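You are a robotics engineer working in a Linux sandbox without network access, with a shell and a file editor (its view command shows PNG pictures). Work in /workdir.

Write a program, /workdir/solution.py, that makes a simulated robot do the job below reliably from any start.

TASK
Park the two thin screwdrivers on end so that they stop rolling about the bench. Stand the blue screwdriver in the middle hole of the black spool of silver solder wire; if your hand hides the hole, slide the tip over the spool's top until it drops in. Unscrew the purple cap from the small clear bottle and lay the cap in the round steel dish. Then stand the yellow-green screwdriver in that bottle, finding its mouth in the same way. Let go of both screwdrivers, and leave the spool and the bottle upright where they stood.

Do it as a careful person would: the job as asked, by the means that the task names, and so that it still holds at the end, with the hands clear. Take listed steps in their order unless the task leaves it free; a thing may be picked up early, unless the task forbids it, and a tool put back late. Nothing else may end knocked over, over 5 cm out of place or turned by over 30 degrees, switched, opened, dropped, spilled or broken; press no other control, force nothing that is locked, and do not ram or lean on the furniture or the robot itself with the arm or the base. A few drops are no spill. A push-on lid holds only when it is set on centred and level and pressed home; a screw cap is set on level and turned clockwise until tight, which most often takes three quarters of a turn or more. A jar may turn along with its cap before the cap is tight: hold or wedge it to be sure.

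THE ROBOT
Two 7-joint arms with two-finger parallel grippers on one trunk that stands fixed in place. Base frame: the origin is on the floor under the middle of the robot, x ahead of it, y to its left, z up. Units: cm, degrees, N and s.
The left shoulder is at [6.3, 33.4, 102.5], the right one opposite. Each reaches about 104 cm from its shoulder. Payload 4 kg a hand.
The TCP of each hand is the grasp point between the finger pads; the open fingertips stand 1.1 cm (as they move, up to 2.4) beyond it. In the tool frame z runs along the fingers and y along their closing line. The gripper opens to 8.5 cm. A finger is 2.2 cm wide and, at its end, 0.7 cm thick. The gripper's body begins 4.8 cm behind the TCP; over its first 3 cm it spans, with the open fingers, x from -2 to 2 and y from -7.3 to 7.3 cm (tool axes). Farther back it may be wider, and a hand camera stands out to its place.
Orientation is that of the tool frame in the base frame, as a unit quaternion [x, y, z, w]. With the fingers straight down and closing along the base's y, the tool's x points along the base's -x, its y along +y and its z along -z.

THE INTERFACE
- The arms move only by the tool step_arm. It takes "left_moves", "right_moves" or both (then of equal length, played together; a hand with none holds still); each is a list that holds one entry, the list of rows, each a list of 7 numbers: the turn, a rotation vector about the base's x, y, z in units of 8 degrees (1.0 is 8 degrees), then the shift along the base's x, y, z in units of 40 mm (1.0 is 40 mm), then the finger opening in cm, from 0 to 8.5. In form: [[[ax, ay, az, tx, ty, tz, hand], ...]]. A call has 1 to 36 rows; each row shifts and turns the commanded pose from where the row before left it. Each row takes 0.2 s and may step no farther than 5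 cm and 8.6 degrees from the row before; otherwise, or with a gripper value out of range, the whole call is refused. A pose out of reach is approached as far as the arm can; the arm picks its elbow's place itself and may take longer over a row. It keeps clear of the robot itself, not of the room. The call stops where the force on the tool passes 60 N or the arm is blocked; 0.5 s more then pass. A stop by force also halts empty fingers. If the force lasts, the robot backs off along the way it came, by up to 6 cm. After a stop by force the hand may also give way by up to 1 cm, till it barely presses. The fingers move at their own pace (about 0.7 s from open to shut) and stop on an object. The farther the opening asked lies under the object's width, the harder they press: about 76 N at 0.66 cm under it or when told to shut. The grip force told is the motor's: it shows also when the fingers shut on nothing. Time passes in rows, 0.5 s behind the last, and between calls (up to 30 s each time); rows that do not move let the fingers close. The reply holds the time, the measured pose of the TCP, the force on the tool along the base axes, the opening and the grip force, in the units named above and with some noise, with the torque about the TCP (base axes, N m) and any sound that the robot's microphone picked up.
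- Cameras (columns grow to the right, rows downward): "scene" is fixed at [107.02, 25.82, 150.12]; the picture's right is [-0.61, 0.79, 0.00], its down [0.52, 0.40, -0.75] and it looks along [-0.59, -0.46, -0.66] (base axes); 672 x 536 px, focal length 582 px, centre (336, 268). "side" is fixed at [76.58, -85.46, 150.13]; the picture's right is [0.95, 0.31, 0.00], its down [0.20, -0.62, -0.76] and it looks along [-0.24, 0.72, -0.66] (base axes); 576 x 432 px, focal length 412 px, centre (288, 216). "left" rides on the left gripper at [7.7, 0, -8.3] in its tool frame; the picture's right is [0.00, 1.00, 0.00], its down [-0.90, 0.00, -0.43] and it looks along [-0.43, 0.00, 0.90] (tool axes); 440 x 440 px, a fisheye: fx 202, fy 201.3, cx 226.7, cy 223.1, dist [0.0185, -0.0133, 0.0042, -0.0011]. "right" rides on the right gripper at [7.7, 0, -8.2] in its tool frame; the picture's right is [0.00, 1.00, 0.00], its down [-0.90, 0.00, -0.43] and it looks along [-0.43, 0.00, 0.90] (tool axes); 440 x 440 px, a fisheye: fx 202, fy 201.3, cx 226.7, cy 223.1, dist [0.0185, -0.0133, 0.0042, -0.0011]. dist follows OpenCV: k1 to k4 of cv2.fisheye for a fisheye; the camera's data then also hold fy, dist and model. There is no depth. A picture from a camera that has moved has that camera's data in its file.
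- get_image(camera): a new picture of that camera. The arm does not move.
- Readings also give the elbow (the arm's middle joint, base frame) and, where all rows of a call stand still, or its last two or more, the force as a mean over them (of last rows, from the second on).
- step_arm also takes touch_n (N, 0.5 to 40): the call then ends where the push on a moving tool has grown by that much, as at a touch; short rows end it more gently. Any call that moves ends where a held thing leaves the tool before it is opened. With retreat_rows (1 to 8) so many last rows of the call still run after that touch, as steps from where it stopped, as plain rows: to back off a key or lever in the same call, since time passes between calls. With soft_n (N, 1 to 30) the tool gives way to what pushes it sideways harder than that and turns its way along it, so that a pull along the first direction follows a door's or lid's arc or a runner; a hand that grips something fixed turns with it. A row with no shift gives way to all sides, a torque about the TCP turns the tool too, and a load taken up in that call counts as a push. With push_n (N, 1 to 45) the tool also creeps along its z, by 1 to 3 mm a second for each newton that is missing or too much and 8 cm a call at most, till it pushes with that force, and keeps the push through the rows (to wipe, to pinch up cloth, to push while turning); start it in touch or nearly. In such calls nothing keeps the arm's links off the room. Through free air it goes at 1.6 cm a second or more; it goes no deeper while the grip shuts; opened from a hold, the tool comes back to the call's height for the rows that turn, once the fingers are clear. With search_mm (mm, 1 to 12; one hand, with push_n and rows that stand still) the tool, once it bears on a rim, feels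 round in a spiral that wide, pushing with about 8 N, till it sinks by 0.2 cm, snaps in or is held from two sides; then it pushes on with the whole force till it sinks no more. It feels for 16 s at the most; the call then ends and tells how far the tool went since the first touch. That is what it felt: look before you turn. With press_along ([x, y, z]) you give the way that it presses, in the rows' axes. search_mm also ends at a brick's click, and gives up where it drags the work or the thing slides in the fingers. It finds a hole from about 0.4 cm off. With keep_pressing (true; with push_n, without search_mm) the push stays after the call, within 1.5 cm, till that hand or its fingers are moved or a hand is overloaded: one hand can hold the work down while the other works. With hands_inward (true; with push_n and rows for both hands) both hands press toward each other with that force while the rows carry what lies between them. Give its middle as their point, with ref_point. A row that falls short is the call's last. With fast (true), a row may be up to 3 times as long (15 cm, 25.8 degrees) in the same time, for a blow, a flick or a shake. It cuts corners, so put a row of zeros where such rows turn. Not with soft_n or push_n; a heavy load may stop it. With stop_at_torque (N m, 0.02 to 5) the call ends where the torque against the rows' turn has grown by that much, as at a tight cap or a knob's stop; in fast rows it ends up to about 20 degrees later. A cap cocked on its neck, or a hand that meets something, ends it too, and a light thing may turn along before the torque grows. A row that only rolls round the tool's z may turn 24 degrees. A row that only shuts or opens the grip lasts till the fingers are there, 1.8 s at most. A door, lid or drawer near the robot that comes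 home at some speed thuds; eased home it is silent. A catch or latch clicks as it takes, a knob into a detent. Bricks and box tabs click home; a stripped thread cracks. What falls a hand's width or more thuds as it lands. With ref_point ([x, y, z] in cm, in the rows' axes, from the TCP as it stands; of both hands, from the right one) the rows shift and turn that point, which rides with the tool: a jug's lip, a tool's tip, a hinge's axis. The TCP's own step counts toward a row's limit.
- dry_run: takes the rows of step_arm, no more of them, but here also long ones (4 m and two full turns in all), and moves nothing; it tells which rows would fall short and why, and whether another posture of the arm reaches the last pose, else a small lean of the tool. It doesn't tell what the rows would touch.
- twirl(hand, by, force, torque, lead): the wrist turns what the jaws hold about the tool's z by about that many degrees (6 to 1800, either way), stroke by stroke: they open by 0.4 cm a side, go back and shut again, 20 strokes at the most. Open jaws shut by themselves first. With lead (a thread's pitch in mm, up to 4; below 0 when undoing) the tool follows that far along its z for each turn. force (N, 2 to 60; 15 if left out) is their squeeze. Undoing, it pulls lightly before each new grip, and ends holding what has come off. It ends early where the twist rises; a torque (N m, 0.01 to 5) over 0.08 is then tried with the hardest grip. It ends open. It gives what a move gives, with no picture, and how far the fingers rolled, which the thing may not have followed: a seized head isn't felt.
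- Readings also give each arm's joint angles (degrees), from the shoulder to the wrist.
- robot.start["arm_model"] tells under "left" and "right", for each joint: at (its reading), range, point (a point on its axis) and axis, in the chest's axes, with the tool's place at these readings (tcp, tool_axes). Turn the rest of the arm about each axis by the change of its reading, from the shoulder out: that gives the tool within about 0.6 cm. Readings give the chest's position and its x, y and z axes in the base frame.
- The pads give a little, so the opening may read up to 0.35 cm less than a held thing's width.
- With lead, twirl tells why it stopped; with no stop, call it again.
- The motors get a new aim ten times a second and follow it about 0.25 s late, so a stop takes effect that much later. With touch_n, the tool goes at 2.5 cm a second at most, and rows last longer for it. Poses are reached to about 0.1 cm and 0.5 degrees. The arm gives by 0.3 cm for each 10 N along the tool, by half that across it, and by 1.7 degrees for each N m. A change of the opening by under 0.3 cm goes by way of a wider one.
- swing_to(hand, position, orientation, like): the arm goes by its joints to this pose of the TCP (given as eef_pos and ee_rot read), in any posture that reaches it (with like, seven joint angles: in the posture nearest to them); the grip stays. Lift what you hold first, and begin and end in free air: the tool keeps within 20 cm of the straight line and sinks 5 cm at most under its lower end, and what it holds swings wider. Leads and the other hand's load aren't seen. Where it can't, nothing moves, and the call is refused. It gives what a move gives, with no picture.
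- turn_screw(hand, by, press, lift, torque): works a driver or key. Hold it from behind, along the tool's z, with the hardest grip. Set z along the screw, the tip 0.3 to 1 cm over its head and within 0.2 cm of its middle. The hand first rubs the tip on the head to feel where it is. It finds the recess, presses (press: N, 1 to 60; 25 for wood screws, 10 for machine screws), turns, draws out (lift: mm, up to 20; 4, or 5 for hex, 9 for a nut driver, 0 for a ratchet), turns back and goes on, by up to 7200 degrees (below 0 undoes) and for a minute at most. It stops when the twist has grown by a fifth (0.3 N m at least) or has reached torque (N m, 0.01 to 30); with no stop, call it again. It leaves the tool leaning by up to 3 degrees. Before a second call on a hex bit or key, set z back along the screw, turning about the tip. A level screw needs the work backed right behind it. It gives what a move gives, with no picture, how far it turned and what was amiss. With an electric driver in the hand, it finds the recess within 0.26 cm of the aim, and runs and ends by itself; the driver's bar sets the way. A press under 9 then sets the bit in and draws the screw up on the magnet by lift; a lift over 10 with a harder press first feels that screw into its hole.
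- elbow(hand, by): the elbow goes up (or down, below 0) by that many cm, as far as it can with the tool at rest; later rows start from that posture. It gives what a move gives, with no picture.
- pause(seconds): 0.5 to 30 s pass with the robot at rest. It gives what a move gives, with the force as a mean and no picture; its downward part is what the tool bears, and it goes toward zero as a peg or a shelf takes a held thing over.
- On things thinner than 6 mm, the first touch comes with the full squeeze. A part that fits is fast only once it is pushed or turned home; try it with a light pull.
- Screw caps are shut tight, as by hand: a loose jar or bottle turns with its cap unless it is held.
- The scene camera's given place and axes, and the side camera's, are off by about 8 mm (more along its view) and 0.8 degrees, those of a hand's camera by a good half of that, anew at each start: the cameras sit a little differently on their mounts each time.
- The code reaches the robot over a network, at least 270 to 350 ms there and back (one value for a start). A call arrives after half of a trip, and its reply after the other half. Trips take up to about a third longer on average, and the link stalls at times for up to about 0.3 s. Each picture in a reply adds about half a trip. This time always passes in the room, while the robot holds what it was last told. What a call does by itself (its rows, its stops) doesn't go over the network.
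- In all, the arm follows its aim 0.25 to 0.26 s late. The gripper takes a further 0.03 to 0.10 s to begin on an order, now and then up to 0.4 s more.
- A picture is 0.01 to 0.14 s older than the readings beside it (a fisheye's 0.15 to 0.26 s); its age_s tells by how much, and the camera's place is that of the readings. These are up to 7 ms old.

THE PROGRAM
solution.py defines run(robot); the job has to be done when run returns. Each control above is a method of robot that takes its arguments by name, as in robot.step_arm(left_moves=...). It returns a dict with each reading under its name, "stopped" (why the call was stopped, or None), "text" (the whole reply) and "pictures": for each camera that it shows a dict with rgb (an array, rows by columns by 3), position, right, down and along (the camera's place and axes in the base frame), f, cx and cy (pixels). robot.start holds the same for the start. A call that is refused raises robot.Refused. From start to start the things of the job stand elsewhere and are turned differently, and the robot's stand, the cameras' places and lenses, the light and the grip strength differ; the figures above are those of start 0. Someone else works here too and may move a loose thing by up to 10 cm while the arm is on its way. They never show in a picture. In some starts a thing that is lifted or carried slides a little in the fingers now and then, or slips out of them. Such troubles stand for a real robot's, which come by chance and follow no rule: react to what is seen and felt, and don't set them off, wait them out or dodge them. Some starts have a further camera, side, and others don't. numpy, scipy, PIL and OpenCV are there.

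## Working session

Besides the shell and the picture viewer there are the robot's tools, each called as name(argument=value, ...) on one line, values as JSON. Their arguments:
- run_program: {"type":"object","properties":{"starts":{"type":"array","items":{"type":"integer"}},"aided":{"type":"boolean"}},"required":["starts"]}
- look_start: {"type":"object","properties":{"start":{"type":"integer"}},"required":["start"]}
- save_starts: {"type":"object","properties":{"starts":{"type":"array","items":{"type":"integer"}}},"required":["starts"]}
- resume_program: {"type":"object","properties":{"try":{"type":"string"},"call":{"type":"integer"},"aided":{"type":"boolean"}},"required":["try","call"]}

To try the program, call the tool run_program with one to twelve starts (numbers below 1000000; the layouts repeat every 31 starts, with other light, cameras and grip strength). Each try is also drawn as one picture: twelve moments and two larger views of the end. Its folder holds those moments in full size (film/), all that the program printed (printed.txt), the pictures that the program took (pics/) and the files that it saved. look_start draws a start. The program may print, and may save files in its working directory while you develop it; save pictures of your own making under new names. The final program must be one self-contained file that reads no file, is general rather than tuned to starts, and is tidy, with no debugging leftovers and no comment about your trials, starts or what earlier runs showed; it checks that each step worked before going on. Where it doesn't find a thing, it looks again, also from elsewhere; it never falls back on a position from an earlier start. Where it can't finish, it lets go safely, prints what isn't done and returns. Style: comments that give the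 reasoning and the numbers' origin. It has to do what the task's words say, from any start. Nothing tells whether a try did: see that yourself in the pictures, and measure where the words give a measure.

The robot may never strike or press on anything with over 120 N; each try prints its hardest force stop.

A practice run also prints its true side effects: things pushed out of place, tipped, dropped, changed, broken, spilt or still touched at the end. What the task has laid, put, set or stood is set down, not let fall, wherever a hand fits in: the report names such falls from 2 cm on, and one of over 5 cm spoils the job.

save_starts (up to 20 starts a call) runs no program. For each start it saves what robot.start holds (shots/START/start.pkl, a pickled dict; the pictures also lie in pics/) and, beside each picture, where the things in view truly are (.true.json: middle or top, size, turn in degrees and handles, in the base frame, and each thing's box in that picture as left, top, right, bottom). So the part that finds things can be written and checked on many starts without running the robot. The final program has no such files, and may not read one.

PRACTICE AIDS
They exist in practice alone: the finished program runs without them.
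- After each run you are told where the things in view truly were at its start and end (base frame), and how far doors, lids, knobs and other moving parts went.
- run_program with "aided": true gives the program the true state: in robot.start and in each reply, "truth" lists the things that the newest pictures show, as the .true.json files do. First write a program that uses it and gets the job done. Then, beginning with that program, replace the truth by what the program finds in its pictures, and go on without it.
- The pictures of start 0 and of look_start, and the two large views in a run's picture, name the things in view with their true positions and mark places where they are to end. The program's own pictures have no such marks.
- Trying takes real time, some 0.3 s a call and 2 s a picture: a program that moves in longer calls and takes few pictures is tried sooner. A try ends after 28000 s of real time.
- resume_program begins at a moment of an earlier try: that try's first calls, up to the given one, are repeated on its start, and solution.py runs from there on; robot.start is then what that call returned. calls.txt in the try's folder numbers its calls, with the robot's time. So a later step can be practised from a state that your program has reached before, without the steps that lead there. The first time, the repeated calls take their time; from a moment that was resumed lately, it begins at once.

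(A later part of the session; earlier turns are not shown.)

```bash
cd /workdir && cat src/50_plan.py
```

```text
# ---------------------------------------------------------------------------------------- planning
# Each planner lists many candidate poses, drops those out of reach or too near to something, and
# ranks the rest. Scores are in arbitrary points; room to spare counts up to a comfortable amount.

PICK_GAP = 3.2       # leaves a good centimetre on either side of a handle
DRAG_GAP = 1.8       # in a tight spot: 0.4 cm on either side, twice the error of a close look
PICK_RISE = 5.0      # the hand takes its last look from this far over the grasp
TIP_LIFT = 0.08      # the fingertips' height over the bench as they close
HOVER = 2.5          # the tip's height over the hole while it is lined up; allows for a slide in the fingers
RETREAT = 5.0        # takes the fingertips 2 cm clear of a let-go screwdriver that leans their way
LET_GO_GAP = 4.5
ARM_GAP = 1.5        # room between the arms on top of that to things: the balls cover them only roughly
POOR_PLAN, GOOD_PLAN = 6.3, 7.0  # of the 11.5 points that a grasp and its standing pose can get together
CHANCE = np.random.default_rng(0)


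def ranked(scores):
    """The indices of the possible candidates, best first."""
    return np.argsort(-scores)[:np.isfinite(scores).sum()]


def merit(slack, clearance):
    """Points for room to spare; minus infinity where there is too little."""
    points = 1.0 * np.minimum(slack, 2.0) + 1.5 * np.minimum(clearance, 2.5)
    return np.where((slack > 0) & (clearance > 0.5), points, -np.inf)


def rate(arm, room, stations, other=None, fingers_on_bench=False):
    """The merit of candidates that each have to pass several stations, given as (poses, gap)."""
    slack = np.min([arm.slack(poses) for poses, _ in stations], 0)
    clearance = np.zeros_like(slack)
    live = np.flatnonzero(slack > 0)
    if len(live):
        bodies = [arm.balls(poses.pick(live), gap) for poses, gap in stations]
        gaps = [room.clearance(body, fingers_on_bench) for body in bodies]
        if other is not None:
            gaps += [ball_gap(body, other) - ARM_GAP for body in bodies]
        clearance[live] = np.min(gaps, 0)
    return merit(slack, clearance) - room.whim * CHANCE.random(len(slack))


Grasp = namedtuple("Grasp", "score hand pose rod")  # rod: the screwdriver in tool axes


def grasps(hand, arm, room, driver, rod, grip_at, leans, skews=(0,), gap=PICK_GAP):
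    """Ways to pinch a lying screwdriver, best first.

    The hand leans along the screwdriver, so that both fingertips come down to the bench. It may roll
    a little, too: up to 8 degrees the higher pad still reaches below the handle's middle.
    A skewed grasp turns the screwdriver into line as the fingers close.
    """
    lean, spin, roll, skew = combinations(leans, (0, 180), (0, -4, 4, -8, 8), skews)
    azimuth = heading(rod.axis) + skew
    r = leaning(azimuth, lean, spin, roll)
    along = rot_z(azimuth)[..., 0]
    # The pads meet the handle on a short line across their lowest corner; find the middle of that line.
    slant, rolled = np.radians(np.maximum(np.abs(lean), 0.01)), np.radians(np.abs(roll))
    depth = (driver.radius - TIP_LIFT - (driver.radius + FINGER_THICKNESS) * np.sin(rolled)) / np.cos(rolled)
    behind = depth * np.tan(slant)
    ahead = np.minimum(depth / np.tan(slant), 2 * FINGER_HALF_WIDTH / np.cos(slant) - behind)
    toward = np.where(lean >= 0, 1.0, -1.0)
    middle, tilt = rod.butt + grip_at * rod.axis, tilt_of(rod)
    below = -(rot_z(azimuth) @ rot_x(roll))[..., 2]
    corner = below * depth[:, None] - along * (toward * (ahead - behind) / 2)[:, None]
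    corner_in_tool = np.stack([-FINGER_HALF_WIDTH * toward * np.where(spin == 0, 1, -1), 0 * lean,
                               0 * lean + fingertip_reach(2 * driver.radius)], -1)
    poses = pose_with(tilt @ r, corner_in_tool, middle + corner @ tilt.T)
    stations = [(arm.drawn_in(poses.shifted(rise * UP)), gap) for rise in (PICK_RISE / 2, PICK_RISE)]
    score = rate(arm, room, [(poses, gap), (poses.shifted(1.5 * UP), gap)] + stations, None, True)
    score -= ((lean - 12) / 35) ** 2 + 0.35 * np.abs(roll) + 0.15 * np.abs(skew)
    axes = along @ tilt.T
    return [Grasp(score[k], hand, poses.pick(k), rod_in_tool(poses.pick(k), Rod(middle - grip_at * axes[k], axes[k])))
            for k in ranked(score)]


# The fingers point toward `azimuth`, and the screwdriver's butt leans by `tilt` in the direction `toward`.
Stance = namedtuple("Stance", "score azimuth toward tilt")
Standing = namedtuple("Standing", "hover down rest away")
# In the spool's short hole the screwdriver comes to rest at 22 degrees. If it falls there from
# upright, the step of its handle may catch on the rim and lever the tip up. So it goes in leaning,
# with the tip ending near the far wall, and is tipped nearly all the way before it is let go.
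SPOOL_TILT, SPOOL_TILT_ON = 12.0, 5.0
LEAN_WAYS = np.arange(0, 360, 30)


def finger_room(driver, pose, foot):
    """How far a hand with a screwdriver may sink till its fingers' corners are 0.35 cm over the holder."""
    corners = itertools.product((-FINGER_HALF_WIDTH, FINGER_HALF_WIDTH), (-1.2, 1.2), (fingertip_reach(1.0), 0.0))
    return pose.points(list(corners))[..., 2].min(-1) - foot[2] - HOLDER_HEIGHT[driver.holder] - 0.35


def passes_hole(driver, rod, foot):
    """Whether a screwdriver goes through its holder's hole, give or take the 0.6 cm that it may be seen off."""
    through = meet_height(rod.butt, rod.axis, foot[2] + HOLDER_HEIGHT[driver.holder]) - foot
    return norm(through[:2]) < HOLDER_BORE[driver.holder] + 0.6


def tip_height(driver, rod, foot):
    """The height of a screwdriver's tip over its holder's floor."""
    return rod.butt[2] + driver.length * rod.axis[2] - foot[2] - HOLDER_FLOOR[driver.holder]


def standing_poses(driver, held, foot, stance):
    """The hand's stations: over the hole, down in it, at letting go, and drawn back."""
    holder, tip = driver.holder, held.butt + driver.length * held.axis
    forward = unit(UP - held.axis * held.axis[2])
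    upright = rot_z(stance.azimuth) @ np.array([forward, np.cross(forward, held.axis), -held.axis])
    r = tipped(stance.toward, stance.tilt) @ upright
    way = r @ held.axis
    over, under = (meet_height(foot + HOLDER_HEIGHT[holder] * UP, way, foot[2] + height)
                   for height in (HOLDER_HEIGHT[holder] + HOVER, HOLDER_FLOOR[holder]))
    down = pose_with(r, tip, under)
    if holder == "spool":
        rest = pose_with(tipped(stance.toward, SPOOL_TILT_ON) @ r, tip, under)
    else:
        rest = down = down.shifted(way * np.minimum(finger_room(driver, down, foot), 0)[..., None])
    return Standing(pose_with(r, tip, over), down, rest, rest.backed(RETREAT))


def plan_standing(arm, room, driver, held, foot, start, favour):
    """Stances for lowering a held screwdriver into its holder, best first.

    `favour` holds points for each of the LEAN_WAYS in the spool. The bottle has room for a lean of
    8 degrees, which may serve to raise or lower the wrist.
    """
    azimuths = np.arange(-180, 180, 10)
    if driver.holder == "spool":
        azimuth, toward, tilt = combinations(azimuths, LEAN_WAYS, [SPOOL_TILT])
        score = np.interp(toward, LEAN_WAYS, favour)
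    else:
        azimuth, tilt = combinations(azimuths, (0, -4, 4, -8, 8))
        toward, score = azimuth, -0.3 * np.abs(tilt)
    hover, _, rest, away = standing_poses(driver, held, foot, Stance(0, azimuth, toward, tilt))
    score += rate(arm, room.without(driver.holder), [(hover, 1.0), (rest, LET_GO_GAP), (away, LET_GO_GAP)])
    score -= np.abs(arm.joints(hover) - arm.joints(start))[:, 4:].sum(-1) / 250
    return [Stance(score[k], azimuth[k], toward[k], tilt[k]) for k in ranked(score)]


def plan_upending(arm, room, bench, driver, held, start, hover):
    """Poses with a lifted screwdriver upright and its tip low over open bench, on the way to `hover`; best first.

    While it lies level it hangs by the very edge of the pads, so that is no time to take it up high.
    """
    x, y, turn = combinations(np.arange(-20, 21, 4), np.arange(-20, 21, 4), np.arange(-60, 61, 20))
    tips = at_height(start.p, room.bench + 3.0) + np.stack([x, y, 0 * x], -1)
    poses = pose_with(rot_z(turn) @ hover.r, held.butt + driver.length * held.axis, tips)
    space = np.minimum(room.distance(tips), bench.edge_distance(tips) - 3.0)
    detour = sum(np.abs(arm.joints(poses) - arm.joints(end)).sum(-1) for end in (start, hover))
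    score = rate(arm, room, [(poses, 1.0)]) + 0.5 * np.minimum(space, 8.0) - 0.1 * np.hypot(x, y) - detour / 60
    return [poses.pick(k) for k in ranked(np.where(space > 3.0, score, -np.inf))]


def plan_direct(arms, room, driver, rod, foot, favour):
    """The best grasp with which the screwdriver can be stood in its holder, or None.

    The fingers have to point toward the tip or straight down: when the screwdriver is upright the
    hand then lies level or above it, clear of the bench.
    """
    best = None
    for hand, arm in arms.items():
        for grasp in grasps(hand, arm, room, driver, rod, driver.grip_at, range(0, 51, 10))[:8]:
            stances = plan_standing(arm, room, driver, grasp.rod, foot, grasp.pose, favour)
            if stances and (best is None or grasp.score + stances[0].score > best.score):
                best = grasp._replace(score=grasp.score + stances[0].score)
    return best


def plan_relay(arms, room, driver, rod, foot, favour, is_free):
    """A grasp and a pose to lay the screwdriver down at, such that it can be stood from there."""
    options = []
    for hand, arm in arms.items():
        # The nearer to the balance point, about 4.5 cm from the butt, the better it is held.
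        found = [grasp._replace(score=grasp.score - 0.2 * abs(grip_at - 4.5))
                 for grip_at in (1.2, 2.2, 4.5, driver.colour_span[1] - 1.7)
                 for grasp in grasps(hand, arm, room, driver, rod, grip_at, range(-50, 51, 10), (0, -15, 15, -30, 30))]
        options += sorted(found, key=lambda grasp: -grasp.score)[:3]
    x, y, turn = combinations(np.arange(-24, 25, 4), np.arange(-32, 33, 4), np.arange(-180, 180, 20))
    middles = at_height(rod.butt + rod.axis * driver.length / 2, room.bench + driver.radius) + np.stack([x, y, 0 * x], -1)
    for grasp in sorted(options, key=lambda grasp: -grasp.score):
        arm = arms[grasp.hand]
        poses = pose_with(rot_z(turn) @ tilt_of(rod).T @ grasp.pose.r,
                          grasp.rod.butt + grasp.rod.axis * driver.length / 2, middles)
        line = poses.points(grasp.rod.butt + np.linspace(0, driver.length, 5)[:, None] * grasp.rod.axis)
        axes = poses.r @ grasp.rod.axis
        space = room.distance(line).min(-1)
        # A quick test that some hand has an easy grasp there saves most of the full plans.
        easy = np.max([other.slack(Pose(line[:, 1] + 2 * UP, leaning(np.degrees(np.arctan2(axes[:, 1], axes[:, 0])), 20, 180)))
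                       for other in arms.values()], 0)
        live = np.flatnonzero(is_free(line).all(-1) & (space > 3) & (easy > 1) & (arm.slack(poses) > 0))
        if not len(live):
            continue
        spots = poses.pick(live)
        score = rate(arm, room, [(spots, PICK_GAP), (spots.shifted(PICK_RISE * UP), PICK_GAP)], None, True)
        score += (0.4 * np.minimum(space, 9) - 0.08 * np.hypot(x, y) - np.abs(turn) / 120)[live]
        for k in ranked(score)[:12]:
            then = plan_direct(arms, room, driver, Rod(line[live[k], 0], axes[live[k]]), foot, favour)
            if then is not None and then.score > GOOD_PLAN:
                return grasp, spots.pick(k)
    return None


def plan_putting_by(arm, room, bench, start, load):
    """Poses that set a load on open bench near by, held as it is; best first."""
    x, y = combinations(np.arange(-20, 21, 4), np.arange(-20, 21, 4))
    height = (start.points(load[:, :3])[:, 2] - load[:, 3]).min() - bench.z
    poses = joined([start] * len(x)).shifted(np.stack([x, y, 0 * x - height], -1))
    points = poses.points(load[:, :3])
    space = (np.minimum(room.distance(points), bench.edge_distance(points)) - load[:, 3]).min(-1)
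    score = rate(arm, room, [(poses, CAP_GAP)], None, True) + np.minimum(space, 5.0) - 0.1 * np.hypot(x, y)
    return [poses.pick(k) for k in ranked(np.where(space > 1.0, score, -np.inf))]


def plan_drag(arms, room, bench, driver, rod):
    """A pinch at one of a screwdriver's ends, and the shift that draws it into the open by that end; or None.

    The pads should lie wholly on it, as the blade is too thin to be held; where room is short they jut out.
    """
    tight = Room(room.bench, room.things, room.whim, squeeze=1.2)
    turn, length = combinations(np.arange(-60, 61, 20), (4, 7, 10))
    best_score, best = -np.inf, None
    for (hand, arm), ahead, inset in itertools.product(arms.items(), (-1, 1), (0.2, FINGER_HALF_WIDTH + 0.3)):
        ways = ahead * length[:, None] * (rot_z(turn) @ rod.axis)
        lines = rod_points(driver, rod) + ways[:, None]
        space = np.minimum(room.distance(lines), bench.edge_distance(lines) - 1.0).min(-1)
        gain = np.where(space > 0.5, 2 * np.minimum(space, 4.0) - 0.1 * length + 4 * inset, -np.inf)
        grip_at = inset if ahead < 0 else driver.length - inset
        for grasp in grasps(hand, arm, tight, driver, rod, grip_at, range(-50, 51, 10), gap=DRAG_GAP)[:5]:
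            starts = joined([grasp.pose] * len(ways))
            stations = [(starts.shifted(share * ways), DRAG_GAP) for share in (0.25, 0.5, 0.75, 1.0)]
            score = grasp.score + gain + rate(arm, tight, stations, None, True)
            if score.max() > best_score:
                best_score, best = score.max(), (grasp, ways[score.argmax()])
    return best


HOLD_GAP, CAP_GAP = 7.5, 5.4   # openings with which the fingers go round the bottle and the cap
HOLD_BACK = 7.0                # the holding hand comes in and leaves along its fingers by this much
BOTTLE_IN_TOOL = (0, 0, 0.9)   # its axis lies between the pads' front halves
CAP_LET_GO = 4.6
CAP_RISE = 4.0
OVER_DISH = DISH_HEIGHT + 2.2
CAP_LEANS = [(0, 0), *itertools.product((10, 20, 30, 40, 50), (0, 180))]  # lean and spin of a hand on the cap
Uncapping = namedtuple("Uncapping", "score holder hold turner lean spin first stroke")


def bottle_grip(foot, azimuth, lean, height, spin=0.0):
    return pose_with(leaning(azimuth, lean, spin), BOTTLE_IN_TOOL, foot + np.multiply.outer(height, UP))


def plan_righting(arms, room, fallen, foot):
    """A grasp of the fallen bottle, and the pose that stands it at `foot` or as near as there is room; or None.

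    The fingers point a little toward its base, so that the hand ends up clear of the bench.
    """
    leans, spins = combinations((10, 20, 30, 40), (0, 180))
    grips = pose_with(leaning(heading(-fallen.axis), leans, spins), BOTTLE_IN_TOOL, fallen.butt + 6.0 * fallen.axis)
    spots = foot + np.vstack([away * CIRCLE for away in range(5)])
    spot = spots[np.minimum(room.distance(spots), BOTTLE_RADIUS + 0.8).argmax()]
    best_score, best = -np.inf, None
    for hand, arm in arms.items():
        stations = [(grips, HOLD_GAP), (arm.drawn_in(grips.shifted(PICK_RISE * UP)), HOLD_GAP)]
        scores = rate(arm, room, stations, None, True)
        for k in ranked(scores):
            grip = grips.pick(k)
            stands = bottle_grip(spot, np.arange(-180.0, 180.0, 10.0), 90 - leans[k], 6.0, 180 - spins[k])
            score = scores[k] + rate(arm, room, [(stands, HOLD_GAP), (stands.shifted(PICK_RISE * UP), HOLD_GAP)])
            score -= np.abs(arm.joints(stands) - arm.joints(grip))[:, 4:].sum(-1) / 100
            if score.max() > best_score:
                grasp = Grasp(scores[k], hand, grip, rod_in_tool(grip, fallen))
                best_score, best = score.max(), (grasp, stands.pick(score.argmax()))
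    return best


def cap_in_tool(lean):
    """The middle of the gripped cap in tool axes; the pads' lowest corner ends 0.25 cm over its edge."""
    lean = np.radians(lean)
    inset = (CAP_HEIGHT / 2 - 0.25 - FINGER_HALF_WIDTH * np.sin(lean)) / np.cos(lean)
    # A leaning pad meets the cap on the upright line through its lowest corner, shifted toward the middle.
    aside = 0.55 * np.sin(lean)
    return aside * np.cos(lean), fingertip_reach(2 * CAP_RADIUS) - inset - aside * np.sin(lean)


def cap_grip(middle, azimuth, lean, spin):
    x, z = cap_in_tool(lean)
    return pose_with(leaning(azimuth, lean, spin), [x if spin else -x, 0, z], middle)


def plan_dish(arm, room, grip, cap, dish, other=None):
    """Where in the dish, and turned how, to lay a cap held with the pose `grip`: (score, pose), best first.

    `cap` is the cap's middle in tool axes. The poses are for the cap resting at the bench's height.
    """
    turn, x, y = combinations(np.arange(-180, 180, 15), (0, -1.5, 1.5), (0, -1.5, 1.5))
    spots = at_height(dish, room.bench + CAP_HEIGHT / 2) + np.stack([x, y, 0 * x], -1)
    poses = pose_with(rot_z(turn) @ grip.r, cap, spots)
    stations = [(poses.shifted(rise * UP), CAP_LET_GO) for rise in (0.2, OVER_DISH)]
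    score = rate(arm, room, stations, other, True) - 0.5 * np.hypot(x, y)
    score -= np.abs(arm.joints(poses) - arm.joints(grip))[:, 4:].sum(-1) / 250
    return [(score[k], poses.pick(k)) for k in ranked(score)]


def plan_cap_pick(arms, room, foot, dish):
    """The best grasp of a loose cap with which it can be laid in the dish, or None."""
    best = None
    middle = foot + CAP_HEIGHT / 2 * UP
    for (hand, arm), (lean, spin) in itertools.product(arms.items(), CAP_LEANS):
        grips = cap_grip(middle, np.arange(-180.0, 180.0, 15.0), lean, spin)
        stations = [(grips, CAP_GAP), (arm.drawn_in(grips.shifted(PICK_RISE * UP)), CAP_GAP)]
        scores = rate(arm, room, stations, None, True) - (lean / 25) ** 2 - np.abs(arm.joints(grips)[:, 6]) / 250
        for k in ranked(scores)[:1]:
            grip = grips.pick(k)
            for score, _ in plan_dish(arm, room, grip, (middle - grip.p) @ grip.r, dish)[:1]:
                if best is None or scores[k] + score > best.score:
                    best = Grasp(scores[k] + score, hand, grip, None)
    return best


def longest_stroke(points, joints, most):
    """The best run of neighbouring candidates that a wrist passes without a jump: (score, first, steps)."""
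    best = (-np.inf, 0, 0)
    smooth = np.abs(np.roll(joints, -1, 0) - joints).max(-1) < 40
    worst = points
    for steps in range(1, most + 1):
        worst = np.where(np.roll(smooth, 1 - steps), np.minimum(worst, np.roll(points, -steps)), -np.inf)
        if steps >= 3:
            best = max(best, (worst.max() + 2.0 * np.log(steps), int(worst.argmax()), steps))
    return best


def plan_uncapping(arms, room, foot, dish):
    """Ways to unscrew the cap, best first. `room` is without the bottle.

    One hand holds the body from the side, nearly level so that its camera stays clear of the other.
    That one grips the cap from above. Where it can't reach straight down it leans, and its wrist then
    goes round the bottle's axis in each stroke.
    """
    plans = []
    azimuths = np.arange(-180.0, 180.0, 10.0)
    cap = foot + (CAP_TOP - CAP_HEIGHT / 2) * UP
    for holder in HANDS:
        arm, turner = arms[holder], arms[OTHER[holder]]
        azimuth, lean, height = combinations(azimuths, (70, 78, 86), (5.5, 6.6))
        holds = bottle_grip(foot, azimuth, lean, height)
        hold_score = rate(arm, room, [(holds.backed(back), HOLD_GAP) for back in (0, HOLD_BACK / 2, HOLD_BACK)])
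        live = np.flatnonzero(hold_score > hold_score.max() - 2.5)
        for cap_lean, spin in CAP_LEANS:
            grips = cap_grip(cap, azimuths, cap_lean, spin)
            alone = rate(turner, room, [(grips, CAP_GAP), (grips.shifted(2.5 * UP), CAP_GAP)])
            if not len(live) or not np.isfinite(alone).any():
                continue
            grip = grips.pick(alone.argmax())
            to_dish = plan_dish(turner, room, grip, (cap - grip.p) @ grip.r, dish)
            body, joints = turner.balls(grips, CAP_GAP), turner.joints(grips)
            for k in live if to_dish else []:
                apart = ball_gap(body, arm.balls(holds.pick(k), 2 * BOTTLE_RADIUS))
                score, first, steps = longest_stroke(alone + merit(2.0, apart - 0.5), joints, 12)
                score += hold_score[k] + 0.3 * to_dish[0][0] - (cap_lean / 25) ** 2
                if np.isfinite(score):
                    plans.append(Uncapping(score, holder, (azimuth[k], lean[k], height[k]), OTHER[holder],
                                           cap_lean, spin, azimuths[first], 10.0 * steps))
    return sorted(plans, key=lambda plan: -plan.score)


def plan_lean(arms, room):
    """Points, from zero down, for each way that the blue screwdriver may lean in the spool.

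    It should leave room for the hands on the bottle, and for picking up the other screwdriver.
    """
    things, favour = room.things, []
    for toward in LEAN_WAYS:
        axis = -tipped(toward, 22.0) @ UP
        rod = Rod(things["spool"] - SPOOL_HOLE * level(toward) - BLUE.length * axis, axis)
        plans = plan_uncapping(arms, Room(room.bench, {**things, BLUE: rod}).without("bottle"),
                               things["bottle"], things["dish"])
        favour.append(max([0.0] + [plan.score for plan in plans[:1]])
                      + 0.25 * min(norm((rod.butt - things[GREEN].butt)[:2]), 14))
    return np.array(favour) - max(favour)


def plan_look(arm, room, start, targets, others, across=None):
    """Poses from which an open hand's camera sees all `targets` from near by, best first.

    `others` lists the other arm's balls, as it stands and as it is going to stand.
    `across` is a level line to look along, if it matters.
    From 35 degrees up, the known height of a thing tells its distance to 0.2 cm.
    """
    bearing, rise, distance = combinations(np.arange(0, 360, 20), (25, 35, 45, 55), (22, 28, 35, 45))
    sight = (rot_z(bearing) @ rot_y(rise))[..., 0]
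    eyes = np.mean(targets, 0) - sight * distance[:, None]
    rays = np.concatenate([target + (eyes - target)[:, None] * np.linspace(0.25, 1, 10)[:, None] for target in targets], 1)
    open_view = np.minimum(room.distance(rays).min(-1), ball_gap((rays, np.zeros(rays.shape[1])), others[0]))
    view_score = np.minimum(open_view, 2.0) - 0.15 * distance - 0.08 * np.abs(rise - 42)
    if across is not None:
        view_score += 8 * np.minimum(np.abs(sight @ across), 0.6)
    axes = leaning(*combinations(np.arange(0, 360, 20), (10, 35, 55, 75), np.arange(0, 360, 90)))
    # The fingers fill the picture's lower third, so aim for 14 degrees over its middle.
    centred = sight @ (axes @ (CAMERA_AXES_IN_TOOL @ [0, -0.24, 0.97])).T
    i, j = np.nonzero((centred > np.cos(np.radians(18))) & (open_view > 0.5)[:, None])
    poses = pose_with(axes[j], CAMERA_IN_TOOL, eyes[i])
    score = view_score[i] + 20 * centred[i, j] - np.abs(arm.joints(poses) - arm.joints(start)).sum(-1) / 200
    live = ranked(np.where(arm.slack(poses) > 0, score, -np.inf))[:600]
    poses = poses.pick(live)
    # Nothing is gained by looking from a tight spot: keep 4 cm more from the things and the other arm.
    centres, radii = pooled(others)
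    score = score[live] + rate(arm, room, [(poses, OPEN)], (centres, radii + 4.0))
    score += merit(2.0, room.clearance(arm.balls(poses, OPEN)) - 4.0)
    return [poses.pick(k) for k in ranked(score)]


def straight(start, goal, count):
    share = np.linspace(0, 1, count + 1)[:, None]
    return Pose(start.p + share * (goal.p - start.p), turned(share * turn_between(start.r, goal.r)) @ start.r)


def crossings(arm, start, goal):
    """Ways between two poses: straight, and with the wrist's joints turning evenly.

    The latter never meets a joint's end, where the shortest turn may.
    """
    q0, q1 = arm.joints(start), arm.joints(goal)
    count = int(max(3, norm(goal.p - start.p) / 2.0, np.abs(q1 - q0).max() / 5))
    line = straight(start, goal, count)
    share = np.linspace(0, 1, count + 1)[:, None]
    wrist = arm.wrist(start) + share * (arm.wrist(goal) - arm.wrist(start))
    r = arm.tool_axes(wrist, (q0 + share * (q1 - q0))[:, 4:])
    return line, Pose(line.p, r), Pose(wrist + arm.hand * r[..., 2], r)


def keeps_clear(clearance, wanted):
    """Whether a path has the wanted clearance; near its ends it may be as tight as they are."""
    index = np.arange(len(clearance))
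    ramps = [np.maximum(end + 0.25 * steps - 0.8, min(end, 0.6) - 0.2)
             for end, steps in ((clearance[0], index), (clearance[-1], index[::-1]))]
    return clearance[-1] > 0.3 and (clearance >= np.minimum(np.minimum(*ramps), wanted)).all()


# The room that a path leaves to things and to the other arm, and the share of full speed on it.
Margins = namedtuple("Margins", "things arm speed")
ROOMY, TIGHT = Margins(2.5, 4.5, 1.0), Margins(1.0, 2.5, 0.4)


def plan_paths(arm, room, start, goal, then, gap, load, others, bench, margins):
    """Clear paths (up, across, down) from one pose to another, cheapest first.

    The poses in `then` are to follow, and must be clear of the other arm as well.
    With a load, low paths that stay over the bench are preferred: it is the least far to fall.
    """
    paths = []
    onward = paced(joined([goal, goal, *then]), 3.0, 15.0)
    for rise in (0, 3, 6, 10, 14, 19, 25, 32):
        cruise = min(start.p[2], goal.p[2]) + rise
        lifted, lowering = (arm.drawn_in(end.shifted(max(cruise - end.p[2], 0) * UP)) for end in (start, goal))
        for across in crossings(arm, lifted, lowering):
            if load is not None:  # the hand rises as the load's low end swings down
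                lowest = (across.points(load[:, :3])[..., 2] - load[:, 3]).min(-1, keepdims=True)
                across = across.shifted(np.maximum(room.bench + margins.things + 0.2 - lowest, 0) * UP)
            path = paced(joined([start, arm.drawn_in(across), goal]), 2.0, 5.0)
            slack, steps = arm.slack(path), np.abs(np.diff(arm.joints(path), axis=0))
            if slack.min() < min(slack[0], slack[-1], 0) - 0.3 or steps.max() > 40:
                continue
            whole, count = joined([path, onward]), len(slack)
            body = arm.balls(whole, gap, load)
            apart = ball_gap(body, others)
            if (apart[count:].min() > 0.5 and keeps_clear(apart[:count], margins.arm)
                    and keeps_clear(room.clearance(body)[:count], margins.things)):
                cost = norm(np.diff(path.p, axis=0)).sum() + 0.1 * steps.sum()
                if load is not None:
                    carried = path.points(load[:, :3]).mean(-2)
                    cost += 2 * carried[:, 2].mean() + np.maximum(6.0 - bench.edge_distance(carried), 0).sum()
                paths.append((cost, path))
        if len(paths) >= 4:
            break
    return [path for _, path in sorted(paths, key=lambda entry: entry[0])]
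```

```bash
cd /workdir && cat src/60_body.py && sed -n 1,250p src/70_job.py
```

```text
# -------------------------------------------------------------------------------- moving the robot

MOST_ROWS = 36
DONE, MET, CUT = range(3)  # how a move can end


class Body:
    """The robot's controls, with poses in place of rows."""

    def __init__(self, robot):
        self.robot = robot
        self.state = robot.start
        chest = np.array(robot.start["chest position"], float)
        self.arms = {hand: Arm(robot.start["arm_model"][hand], chest) for hand in HANDS}
        # Rows count from the commanded pose, which the robot does not report; it is tracked here.
        self.aim = {hand: self.pose(hand) for hand in HANDS}
        self.opening = {hand: OPEN for hand in HANDS}
        self.load = {hand: None for hand in HANDS}  # what a hand carries, as balls in tool axes
        self.fixed_cameras = [name for name in robot.start["pictures"] if name not in HANDS]
        self.camera_errors = {}

    # ---- readings

    def reading(self, hand, name):
        return np.array(self.state[f"{hand}_{name}"], float)

    def pose(self, hand):
        return Pose(self.reading(hand, "eef_pos"), Rotation.from_quat(self.reading(hand, "ee_rot")).as_matrix())

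    def gap(self, hand):
        return float(np.clip(self.reading(hand, "finger_gap"), 0, OPEN))

    def is_at(self, hand, goal, tolerance=1.0):
        now = self.pose(hand)
        return norm(goal.p - now.p) < tolerance and norm(turn_between(now.r, goal.r)) < 4 * tolerance

    def balls(self, hand, pose=None):
        """The arm's balls as it stands, or with its hand at a pose close by."""
        pose = self.pose(hand) if pose is None else pose
        return self.arms[hand].balls(pose, self.gap(hand), elbow=self.reading(hand, "elbow"))

    def balls_with_load(self, hand):
        return self.arms[hand].balls(self.pose(hand), self.gap(hand), self.load[hand], self.reading(hand, "elbow"))

    def view(self, camera):
        picture = self.ask("get_image", camera=camera)["pictures"][camera]
        return View(camera, picture, self.camera_errors, self.gap(camera) if camera in HANDS else OPEN,
                    pooled([self.balls(hand) for hand in HANDS if hand != camera]))

    def force(self, hand):
        """The force on the tool as a mean over a second, good to 0.3 N."""
        self.wait(1.0)
        return self.reading(hand, "mean force")

    def check_loads(self):
        """Even the thinnest handle keeps the fingers 0.45 cm apart."""
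        for hand in HANDS:
            if self.load[hand] is not None and self.gap(hand) < 0.25:
                self.load[hand] = None
                raise Setback(f"the {hand} hand has lost what it held")

    # ---- short moves

    def ask(self, control, **arguments):
        try:
            return getattr(self.robot, control)(**arguments)
        except self.robot.Refused as refusal:
            raise Setback(f"{control} was refused: {refusal}") from None

    def moves(self, hand, path):
        """A path as the rows of a call; they count turns in units of 8 degrees and shifts in units of 4 cm."""
        rows = np.column_stack([turn_between(path.r[:-1], path.r[1:]) / 8, np.diff(path.p, axis=0) / 4,
                                np.full(len(path.p) - 1, self.opening[hand])])
        return {f"{hand}_moves": [rows.tolist()]}

    def wait(self, seconds):
        self.state = self.ask("pause", seconds=seconds)
        self.check_loads()

    def settle(self):
        """Let the hands come to rest. They end within 0.2 cm of their aim, unless its track was lost."""
        self.wait(0.5)
        for hand in HANDS:
            if not self.is_at(hand, self.aim[hand], 0.3):
                self.aim[hand] = self.pose(hand)

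    def play(self, hand, path, **options):
        """Run a path with a row for each of its steps. Returns DONE, MET (something) or CUT (short otherwise)."""
        for leg in legs(path, MOST_ROWS):
            self.state = self.ask("step_arm", **self.moves(hand, leg), **options)
            stopped = self.state["stopped"]
            if stopped or any("out of reach" in key for key in self.state):
                # The commanded pose now lies on the path, as far along as the tool got.
                self.aim[hand] = nearest_on(leg, self.pose(hand))
                self.settle()
                return MET if stopped and "left the tool" not in stopped else CUT
            self.aim[hand] = leg.pick(-1)
            self.check_loads()
        return DONE

    def follow(self, hand, path, step=3.0, turn=7.5, touch=None):
        """Move along a path or straight to a pose, by `step` cm and `turn` degrees a row at most.

        With `touch` (N) the move ends where something is met, and tells whether it was.
        """
        path = paced(joined([self.aim[hand], path]), step, turn)
        met = self.play(hand, path, **({} if touch is None else {"touch_n": touch})) == MET
        if not (met and touch) and not self.is_at(hand, path.pick(-1)):
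            self.settle()
            raise Setback(f"the {hand} hand did not get to its pose")
        return met

    def shift(self, hand, by, step=1.0, touch=None):
        return self.follow(hand, self.arms[hand].drawn_in(self.aim[hand].shifted(by)), step, touch=touch)

    def creep(self, hand, goal):
        """Move slowly among the things, ready to stop at a push well over the 0.6 N of noise."""
        start = self.aim[hand]
        if self.follow(hand, goal, 0.5, touch=4.0):
            self.follow(hand, start, 0.7)
            raise Setback(f"the {hand} hand met something on its way")

    def grip(self, hand, opening):
        """Set the opening and wait for the fingers; returns the gap they end at."""
        opening = min(opening, OPEN)
        if opening > self.gap(hand):
            self.load[hand] = None
        if opening != self.opening[hand]:
            self.opening[hand] = opening
            self.play(hand, joined([self.aim[hand]] * 2))
        return self.gap(hand)

    # ---- long moves

    def can_follow(self, hand, poses):
        """Ask the controller whether the hand can go on through these poses."""
        return "short" not in self.ask("dry_run", **self.moves(hand, joined([self.aim[hand], *poses])))["text"]

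    def raise_elbow(self, hand):
        """Sideways moves swing the elbow out; bring it back to the top, where the plans count on it."""
        stray = self.arms[hand].elbow(self.aim[hand]) - self.reading(hand, "elbow")
        if norm(stray) > 5.0:
            self.state = self.ask("elbow", hand=hand, by=float(np.clip(stray[2] + 2.0, 2.0, 40.0)))

    def travel(self, hand, goal, room, bench=None, then=(), margins=ROOMY):
        """Go by a clear path to a pose from which the poses in `then` can follow. Tells whether it did."""
        paths = plan_paths(self.arms[hand], room, self.aim[hand], goal, then, self.gap(hand), self.load[hand],
                           self.balls_with_load(OTHER[hand]), bench, margins)
        if not paths:
            return False
        pace = margins.speed * np.array([3.5, 8.0] if self.load[hand] is None else [2.0, 6.0])
        for leg in legs(paths[0], 10):  # on 10 steps of 2 cm the elbow strays by 8 cm at most
            outcome = self.play(hand, paced(leg, *pace))
            if outcome == MET:
                raise Setback(f"the {hand} hand was stopped on its way")
            self.raise_elbow(hand)
            if outcome == CUT and self.play(hand, paced(joined([self.aim[hand], leg.pick(-1)]), *pace)) != DONE:
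                return False
        return not then or self.can_follow(hand, then)

    def is_twisted(self, hand):
        """Whether the wrist has flipped over into the other posture with the same pose."""
        return np.abs(self.reading(hand, "joint angles") - self.arms[hand].joints(self.pose(hand))).max() > 70

    def swing(self, hand, goal):
        """Go to a pose in free air by the joints, ending with the elbow up. Tells whether it went."""
        try:
            self.state = self.ask("swing_to", hand=hand, position=goal.p.tolist(),
                                  orientation=Rotation.from_matrix(goal.r).as_quat().tolist(),
                                  like=self.arms[hand].joints(goal).tolist())
        except Setback:
            return False
        self.aim[hand] = goal
        self.settle()
        return self.is_at(hand, goal)

    def park_pose(self, hand):
        """High in front of the shoulder, with the camera on this half of the bench and no joint near an end."""
        arm = self.arms[hand]
        return Pose(arm.shoulder + [53, -3 * arm.side, 4], leaning(-10 * arm.side, 30))

    def aside_pose(self, hand):
        """Drawn back and swung outward, to leave the whole bench to the other arm."""
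        arm = self.arms[hand]
        return Pose(arm.shoulder + [40, 26 * arm.side, 12], leaning(10 * arm.side, 30))

    def survey_poses(self, hand, z):
        """Poses at height z that show the bench to the camera from three very different sides."""
        arm = self.arms[hand]
        return [arm.drawn_in(Pose(at_height(arm.shoulder + [x, y * arm.side, 0], z),
                                  leaning(azimuth * arm.side, lean, spin * arm.side)))
                for x, y, azimuth, lean, spin in ((58, -20, -55, 40, 0), (56, -8, 0, 0, -150), (58, 0, 50, 45, 0))]


# ----------------------------------------------------------------------- keeping track of the bench

TALL = CAP_TOP + 2.0  # a hand that stays this high over the bench passes over everything on it
MOVED = 1.5           # a thing seen this far off has moved; even a half hidden one is found to 0.5 cm


class Scene:
    """Where the things are and what state they are in, and the moves that it takes to see that."""

    def __init__(self, body):
        self.body = body
        self.bench = None
        self.things = {}
        self.standing = set()  # the screwdrivers last seen standing in their holders
        self.capped = True
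        self.busy = set()      # hands that must stay where they are
        self.whim = 0.0

    def room(self, *without):
        return Room(self.bench.z, self.things, self.whim).without(*without)

    def get_ready(self):
        """Bring the arms into a known posture, calibrate the cameras and chart the bench."""
        body = self.body
        # The hand that is farther out goes first, which makes room for the other; each gets two tries.
        for hand in sorted(HANDS, key=lambda hand: -body.arms[hand].side * body.pose(hand).p[1]) * 2:
            if not body.is_at(hand, body.park_pose(hand)) or body.is_twisted(hand):
                body.swing(hand, body.park_pose(hand))
        views = [body.view(camera) for camera in (*HANDS, *body.fixed_cameras)]
        z = rough_height(views)
        above_all = Room(z + CAP_TOP, {})
        for hand in HANDS:
            for pose in body.survey_poses(hand, z + 22):
                if body.travel(hand, pose, above_all):
                    body.settle()
                    views.append(body.view(hand))
            body.travel(hand, body.park_pose(hand), above_all)
        z, disagreement = calibrate(views, body.camera_errors, z)
        if disagreement > 0.15:
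            raise Setback("the cameras do not agree on the bench")
        self.bench = Bench([view.read_colours(z) for view in views], z)

    def look(self, *hands):
        self.body.settle()
        return [self.body.view(camera).read_colours(self.bench.z) for camera in (*hands, *self.body.fixed_cameras)]

    def find(self, name, views, near=None):
        """Look for a thing in each state that it can be in: (score, place, whether standing or capped)."""
        if name == "bottle":
            capped, opened = (find_round(kind, views, self.bench, near) for kind in ("capped bottle", "open bottle"))
            # From one side, a loose cap passes for one on a bottle that stands nearer to the camera.
            if capped[0] > max(opened[0], 0) and (self.capped or norm(capped[1] - self.things[name]) < MOVED):
                return (*capped, True)
            return (*opened, False)
        if name == "fallen bottle":
            return (*find_fallen(views, self.bench, near), False)
        if not isinstance(name, Driver):
            return (*find_round(name, views, self.bench, near), False)
        if name.holder in self.things and not (name.holder == "bottle" and self.capped):
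            # In one view a standing screwdriver passes for a lying one, so standing is tested first.
            score, rod = find_standing(name, views, self.things[name.holder])
            if score > FOUND:
                return score, rod, True
        return (*find_lying(name, views, self.bench, near), False)

    def record(self, name, place, state):
        self.things[name] = place
        if name == "bottle":
            self.capped = state
        elif state:
            self.standing.add(name)
        else:
            self.standing.discard(name)

    def recognise(self, name, views, sure=FOUND, anywhere=False):
        """Find a thing near its last place, or `anywhere`, and record it. Tells whether it was found.

        A score of `sure` will do where it is expected: at its last place, or a screwdriver in its holder.
        """
        last = middle_of(name, self.things[name]) if name in self.things else None
        score, place, state = self.find(name, views, None if anywhere else last)
        if score < sure:
            return False
        unmoved = last is not None and norm(middle_of(name, place) - last) < MOVED
        if unmoved or (state and isinstance(name, Driver)) or self.is_credible(name, score, place, views):
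            self.record(name, place, state)
            return True
        return False

    def is_credible(self, name, score, place, views):
        """Whether to believe in a thing at an unexpected place: it shows clearly, or two cameras agree on it.

        The open bottle always needs two, since to one camera any purple ring in the clutter passes for it.
        """
        kind = name if name != "bottle" else "capped bottle" if self.capped else "open bottle"
        if score > CLEARLY and kind != "open bottle":
            return True
        return (score > FOUND and kind in ROUND_THINGS
                and sum(contrast([view], ROUND_THINGS[kind][0], place[None])[0] > FOUND for view in views) >= 2)

    def locate(self, name, views):
        """Find a thing in these views, or failing that from close by, or from all round the bench."""
        def shows_in(views, sure):
            return any(self.recognise(name, views, sure, anywhere) for anywhere in (False, True))

        if shows_in(views, CLEARLY):
            return
        for place in (self.things.get(name), self.find(name, views)[1]):
            if place is not None and shows_in(self.close_look(middle_of(name, place)), FOUND):
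                return
        for hand in HANDS:
            for pose in self.body.survey_poses(hand, self.bench.z + 22) + [self.body.aside_pose(hand)]:
                if self.go(hand, pose) and shows_in(self.look(hand), CLEARLY):
                    return
        self.standing.discard(name)
        raise Setback(f"the {label(name)} is nowhere to be seen")

    def close_look(self, target):
        for hand in sorted(HANDS, key=lambda hand: norm(self.body.arms[hand].shoulder - target)):
            if self.watch(hand, [target]):
                break
        return self.look(*HANDS)

    def watch(self, hand, targets, coming=(), across=None):
        """Bring a free hand's camera to bear on points, clear of the poses that the other hand has `coming`."""
        body, other = self.body, OTHER[hand]
        body.grip(hand, OPEN)
        others = [body.balls(other, pose) for pose in (None, *coming)]
        poses = plan_look(body.arms[hand], self.room(), body.pose(hand), targets, others, across)
        return any(body.travel(hand, pose, self.room()) for pose in poses[:24:3])

    def refresh(self, views, target):
        """Measure the `target` anew and check that nothing was moved, which would spoil the present plan."""
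        for name, old in list(self.things.items()):
            if name != target and (name == "cap" or name in self.standing):
                continue  # what is in the dish or a holder only moves along with that
            score, place, state = self.find(name, views, middle_of(name, old))
            if name == target and score < FOUND:
                raise Setback(f"the {label(name)} is not where it was")
            if name == target or self.is_credible(name, score, place, views):
                swivelled = name == target and isinstance(old, Rod) and angle_between(place.axis, old.axis) > 12
                if swivelled or norm(middle_of(name, place) - middle_of(name, old)) > MOVED:
                    self.record(name, place, state)
                    raise Setback(f"the {label(name)} has moved")
                if name == target:
                    self.things[name] = place

    def go(self, hand, goal, then=()):
        """Travel to a pose: if need be after the other arm has made way, by the park pose, or by a tight path."""
        body, other = self.body, OTHER[hand]

        def travel(margins):
            return body.travel(hand, goal, self.room(), self.bench, then, margins)

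        detours = []
        if other not in self.busy and not body.is_at(other, body.aside_pose(other)):
            detours += [(other, body.park_pose(other)), (other, body.aside_pose(other))]
        detours.append((hand, body.park_pose(hand)))
        if travel(ROOMY):
            return True
        for mover, pose in detours:
            # These poses lie beyond the bench's edge, so they are for empty hands only.
            if body.load[mover] is None and not body.is_at(mover, pose) and not body.is_at(hand, goal):
                if body.travel(mover, pose, self.room()) and travel(ROOMY):
                    return True
        return travel(TIGHT)

    def approach(self, hand, goal, then, target):
        """Go to a pose close to a thing, with a look before dipping among the things and one on arrival."""
        arm = self.body.arms[hand]
        above = arm.drawn_in(goal.shifted(max(self.bench.z + TALL + 3.0 - goal.p[2], 0) * UP))
        if above.p[2] > goal.p[2] + 2 and self.go(hand, above, [goal, *then]):
            self.refresh(self.look(*HANDS), None)
        if not self.go(hand, goal, then):
            return False
        self.refresh(self.look(*HANDS), target)
        return True

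    def park(self):
        """Lift both hands clear, the higher one first; it may have to make way for the other once more."""
        body = self.body
        for hand in sorted(HANDS, key=lambda hand: -body.pose(hand).p[2]) * 2:
            if not body.is_at(hand, body.park_pose(hand)):
                self.go(hand, body.park_pose(hand))
        for hand in HANDS:
            if not body.is_at(hand, body.park_pose(hand)) or body.is_twisted(hand):
                body.shift(hand, max(self.bench.z + TALL + 8 - body.pose(hand).p[2], 1) * UP, touch=6.0)
                if not body.swing(hand, body.park_pose(hand)):
                    raise Setback(f"the {hand} hand finds no way back")
            body.grip(hand, OPEN)

    def survey(self):
        """With the hands clear, find all things afresh."""
        self.park()
        views = self.look(*HANDS)
        self.things.pop("fallen bottle", None)
        self.locate("spool", views)
        self.locate("dish", views)
        # The bottle is so light that a falling screwdriver can knock it over.
        gone = "bottle" in self.things and not self.recognise("bottle", views)
        if not (gone and self.recognise("fallen bottle", views)):
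            self.locate("bottle", views)
        if self.capped:
            self.things.pop("cap", None)
        else:
            self.locate("cap", views)
        self.locate(BLUE, views)
        self.locate(GREEN, views)


def label(name):
    return name.name if isinstance(name, Driver) else name


def middle_of(name, place):
    """The point to look at for a thing."""
    if isinstance(name, Driver):
        return place.butt + np.mean(name.colour_span) * place.axis
    if name == "fallen bottle":
        return place.butt + BOTTLE_HEIGHT / 2 * place.axis
    return place + {"spool": SPOOL_HEIGHT, "bottle": COLLAR_HEIGHT, "dish": DISH_HEIGHT, "cap": CAP_HEIGHT}[name] * UP


# ----------------------------------------------------------------------------------------- the job

THREAD_LEAD = 0.45  # how far the cap rises in one turn


class Job:
    """The steps of the job. Each leaves both hands empty, whether it works or raises a Setback."""

    def __init__(self, robot):
        self.body = Body(robot)
        self.scene = Scene(self.body)

    # ---- taking and putting down

    def reach_for(self, name, grasp, gap):
        """Bring the open hand over a thing; returns the grasp's pose as a last look from there corrects it."""
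        body, scene, hand = self.body, self.scene, grasp.hand
        planned = scene.things[name]
        body.grip(hand, gap)
        if not scene.approach(hand, body.arms[hand].drawn_in(grasp.pose.shifted(PICK_RISE * UP)), [grasp.pose], name):
            raise Setback(f"there is no way to the {label(name)}")
        seen = scene.things[name]
        if not isinstance(seen, Rod):
            return grasp.pose.shifted(seen - planned)
        turn = tilt_of(seen) @ rot_z(heading(seen.axis) - heading(planned.axis)) @ tilt_of(planned).T
```

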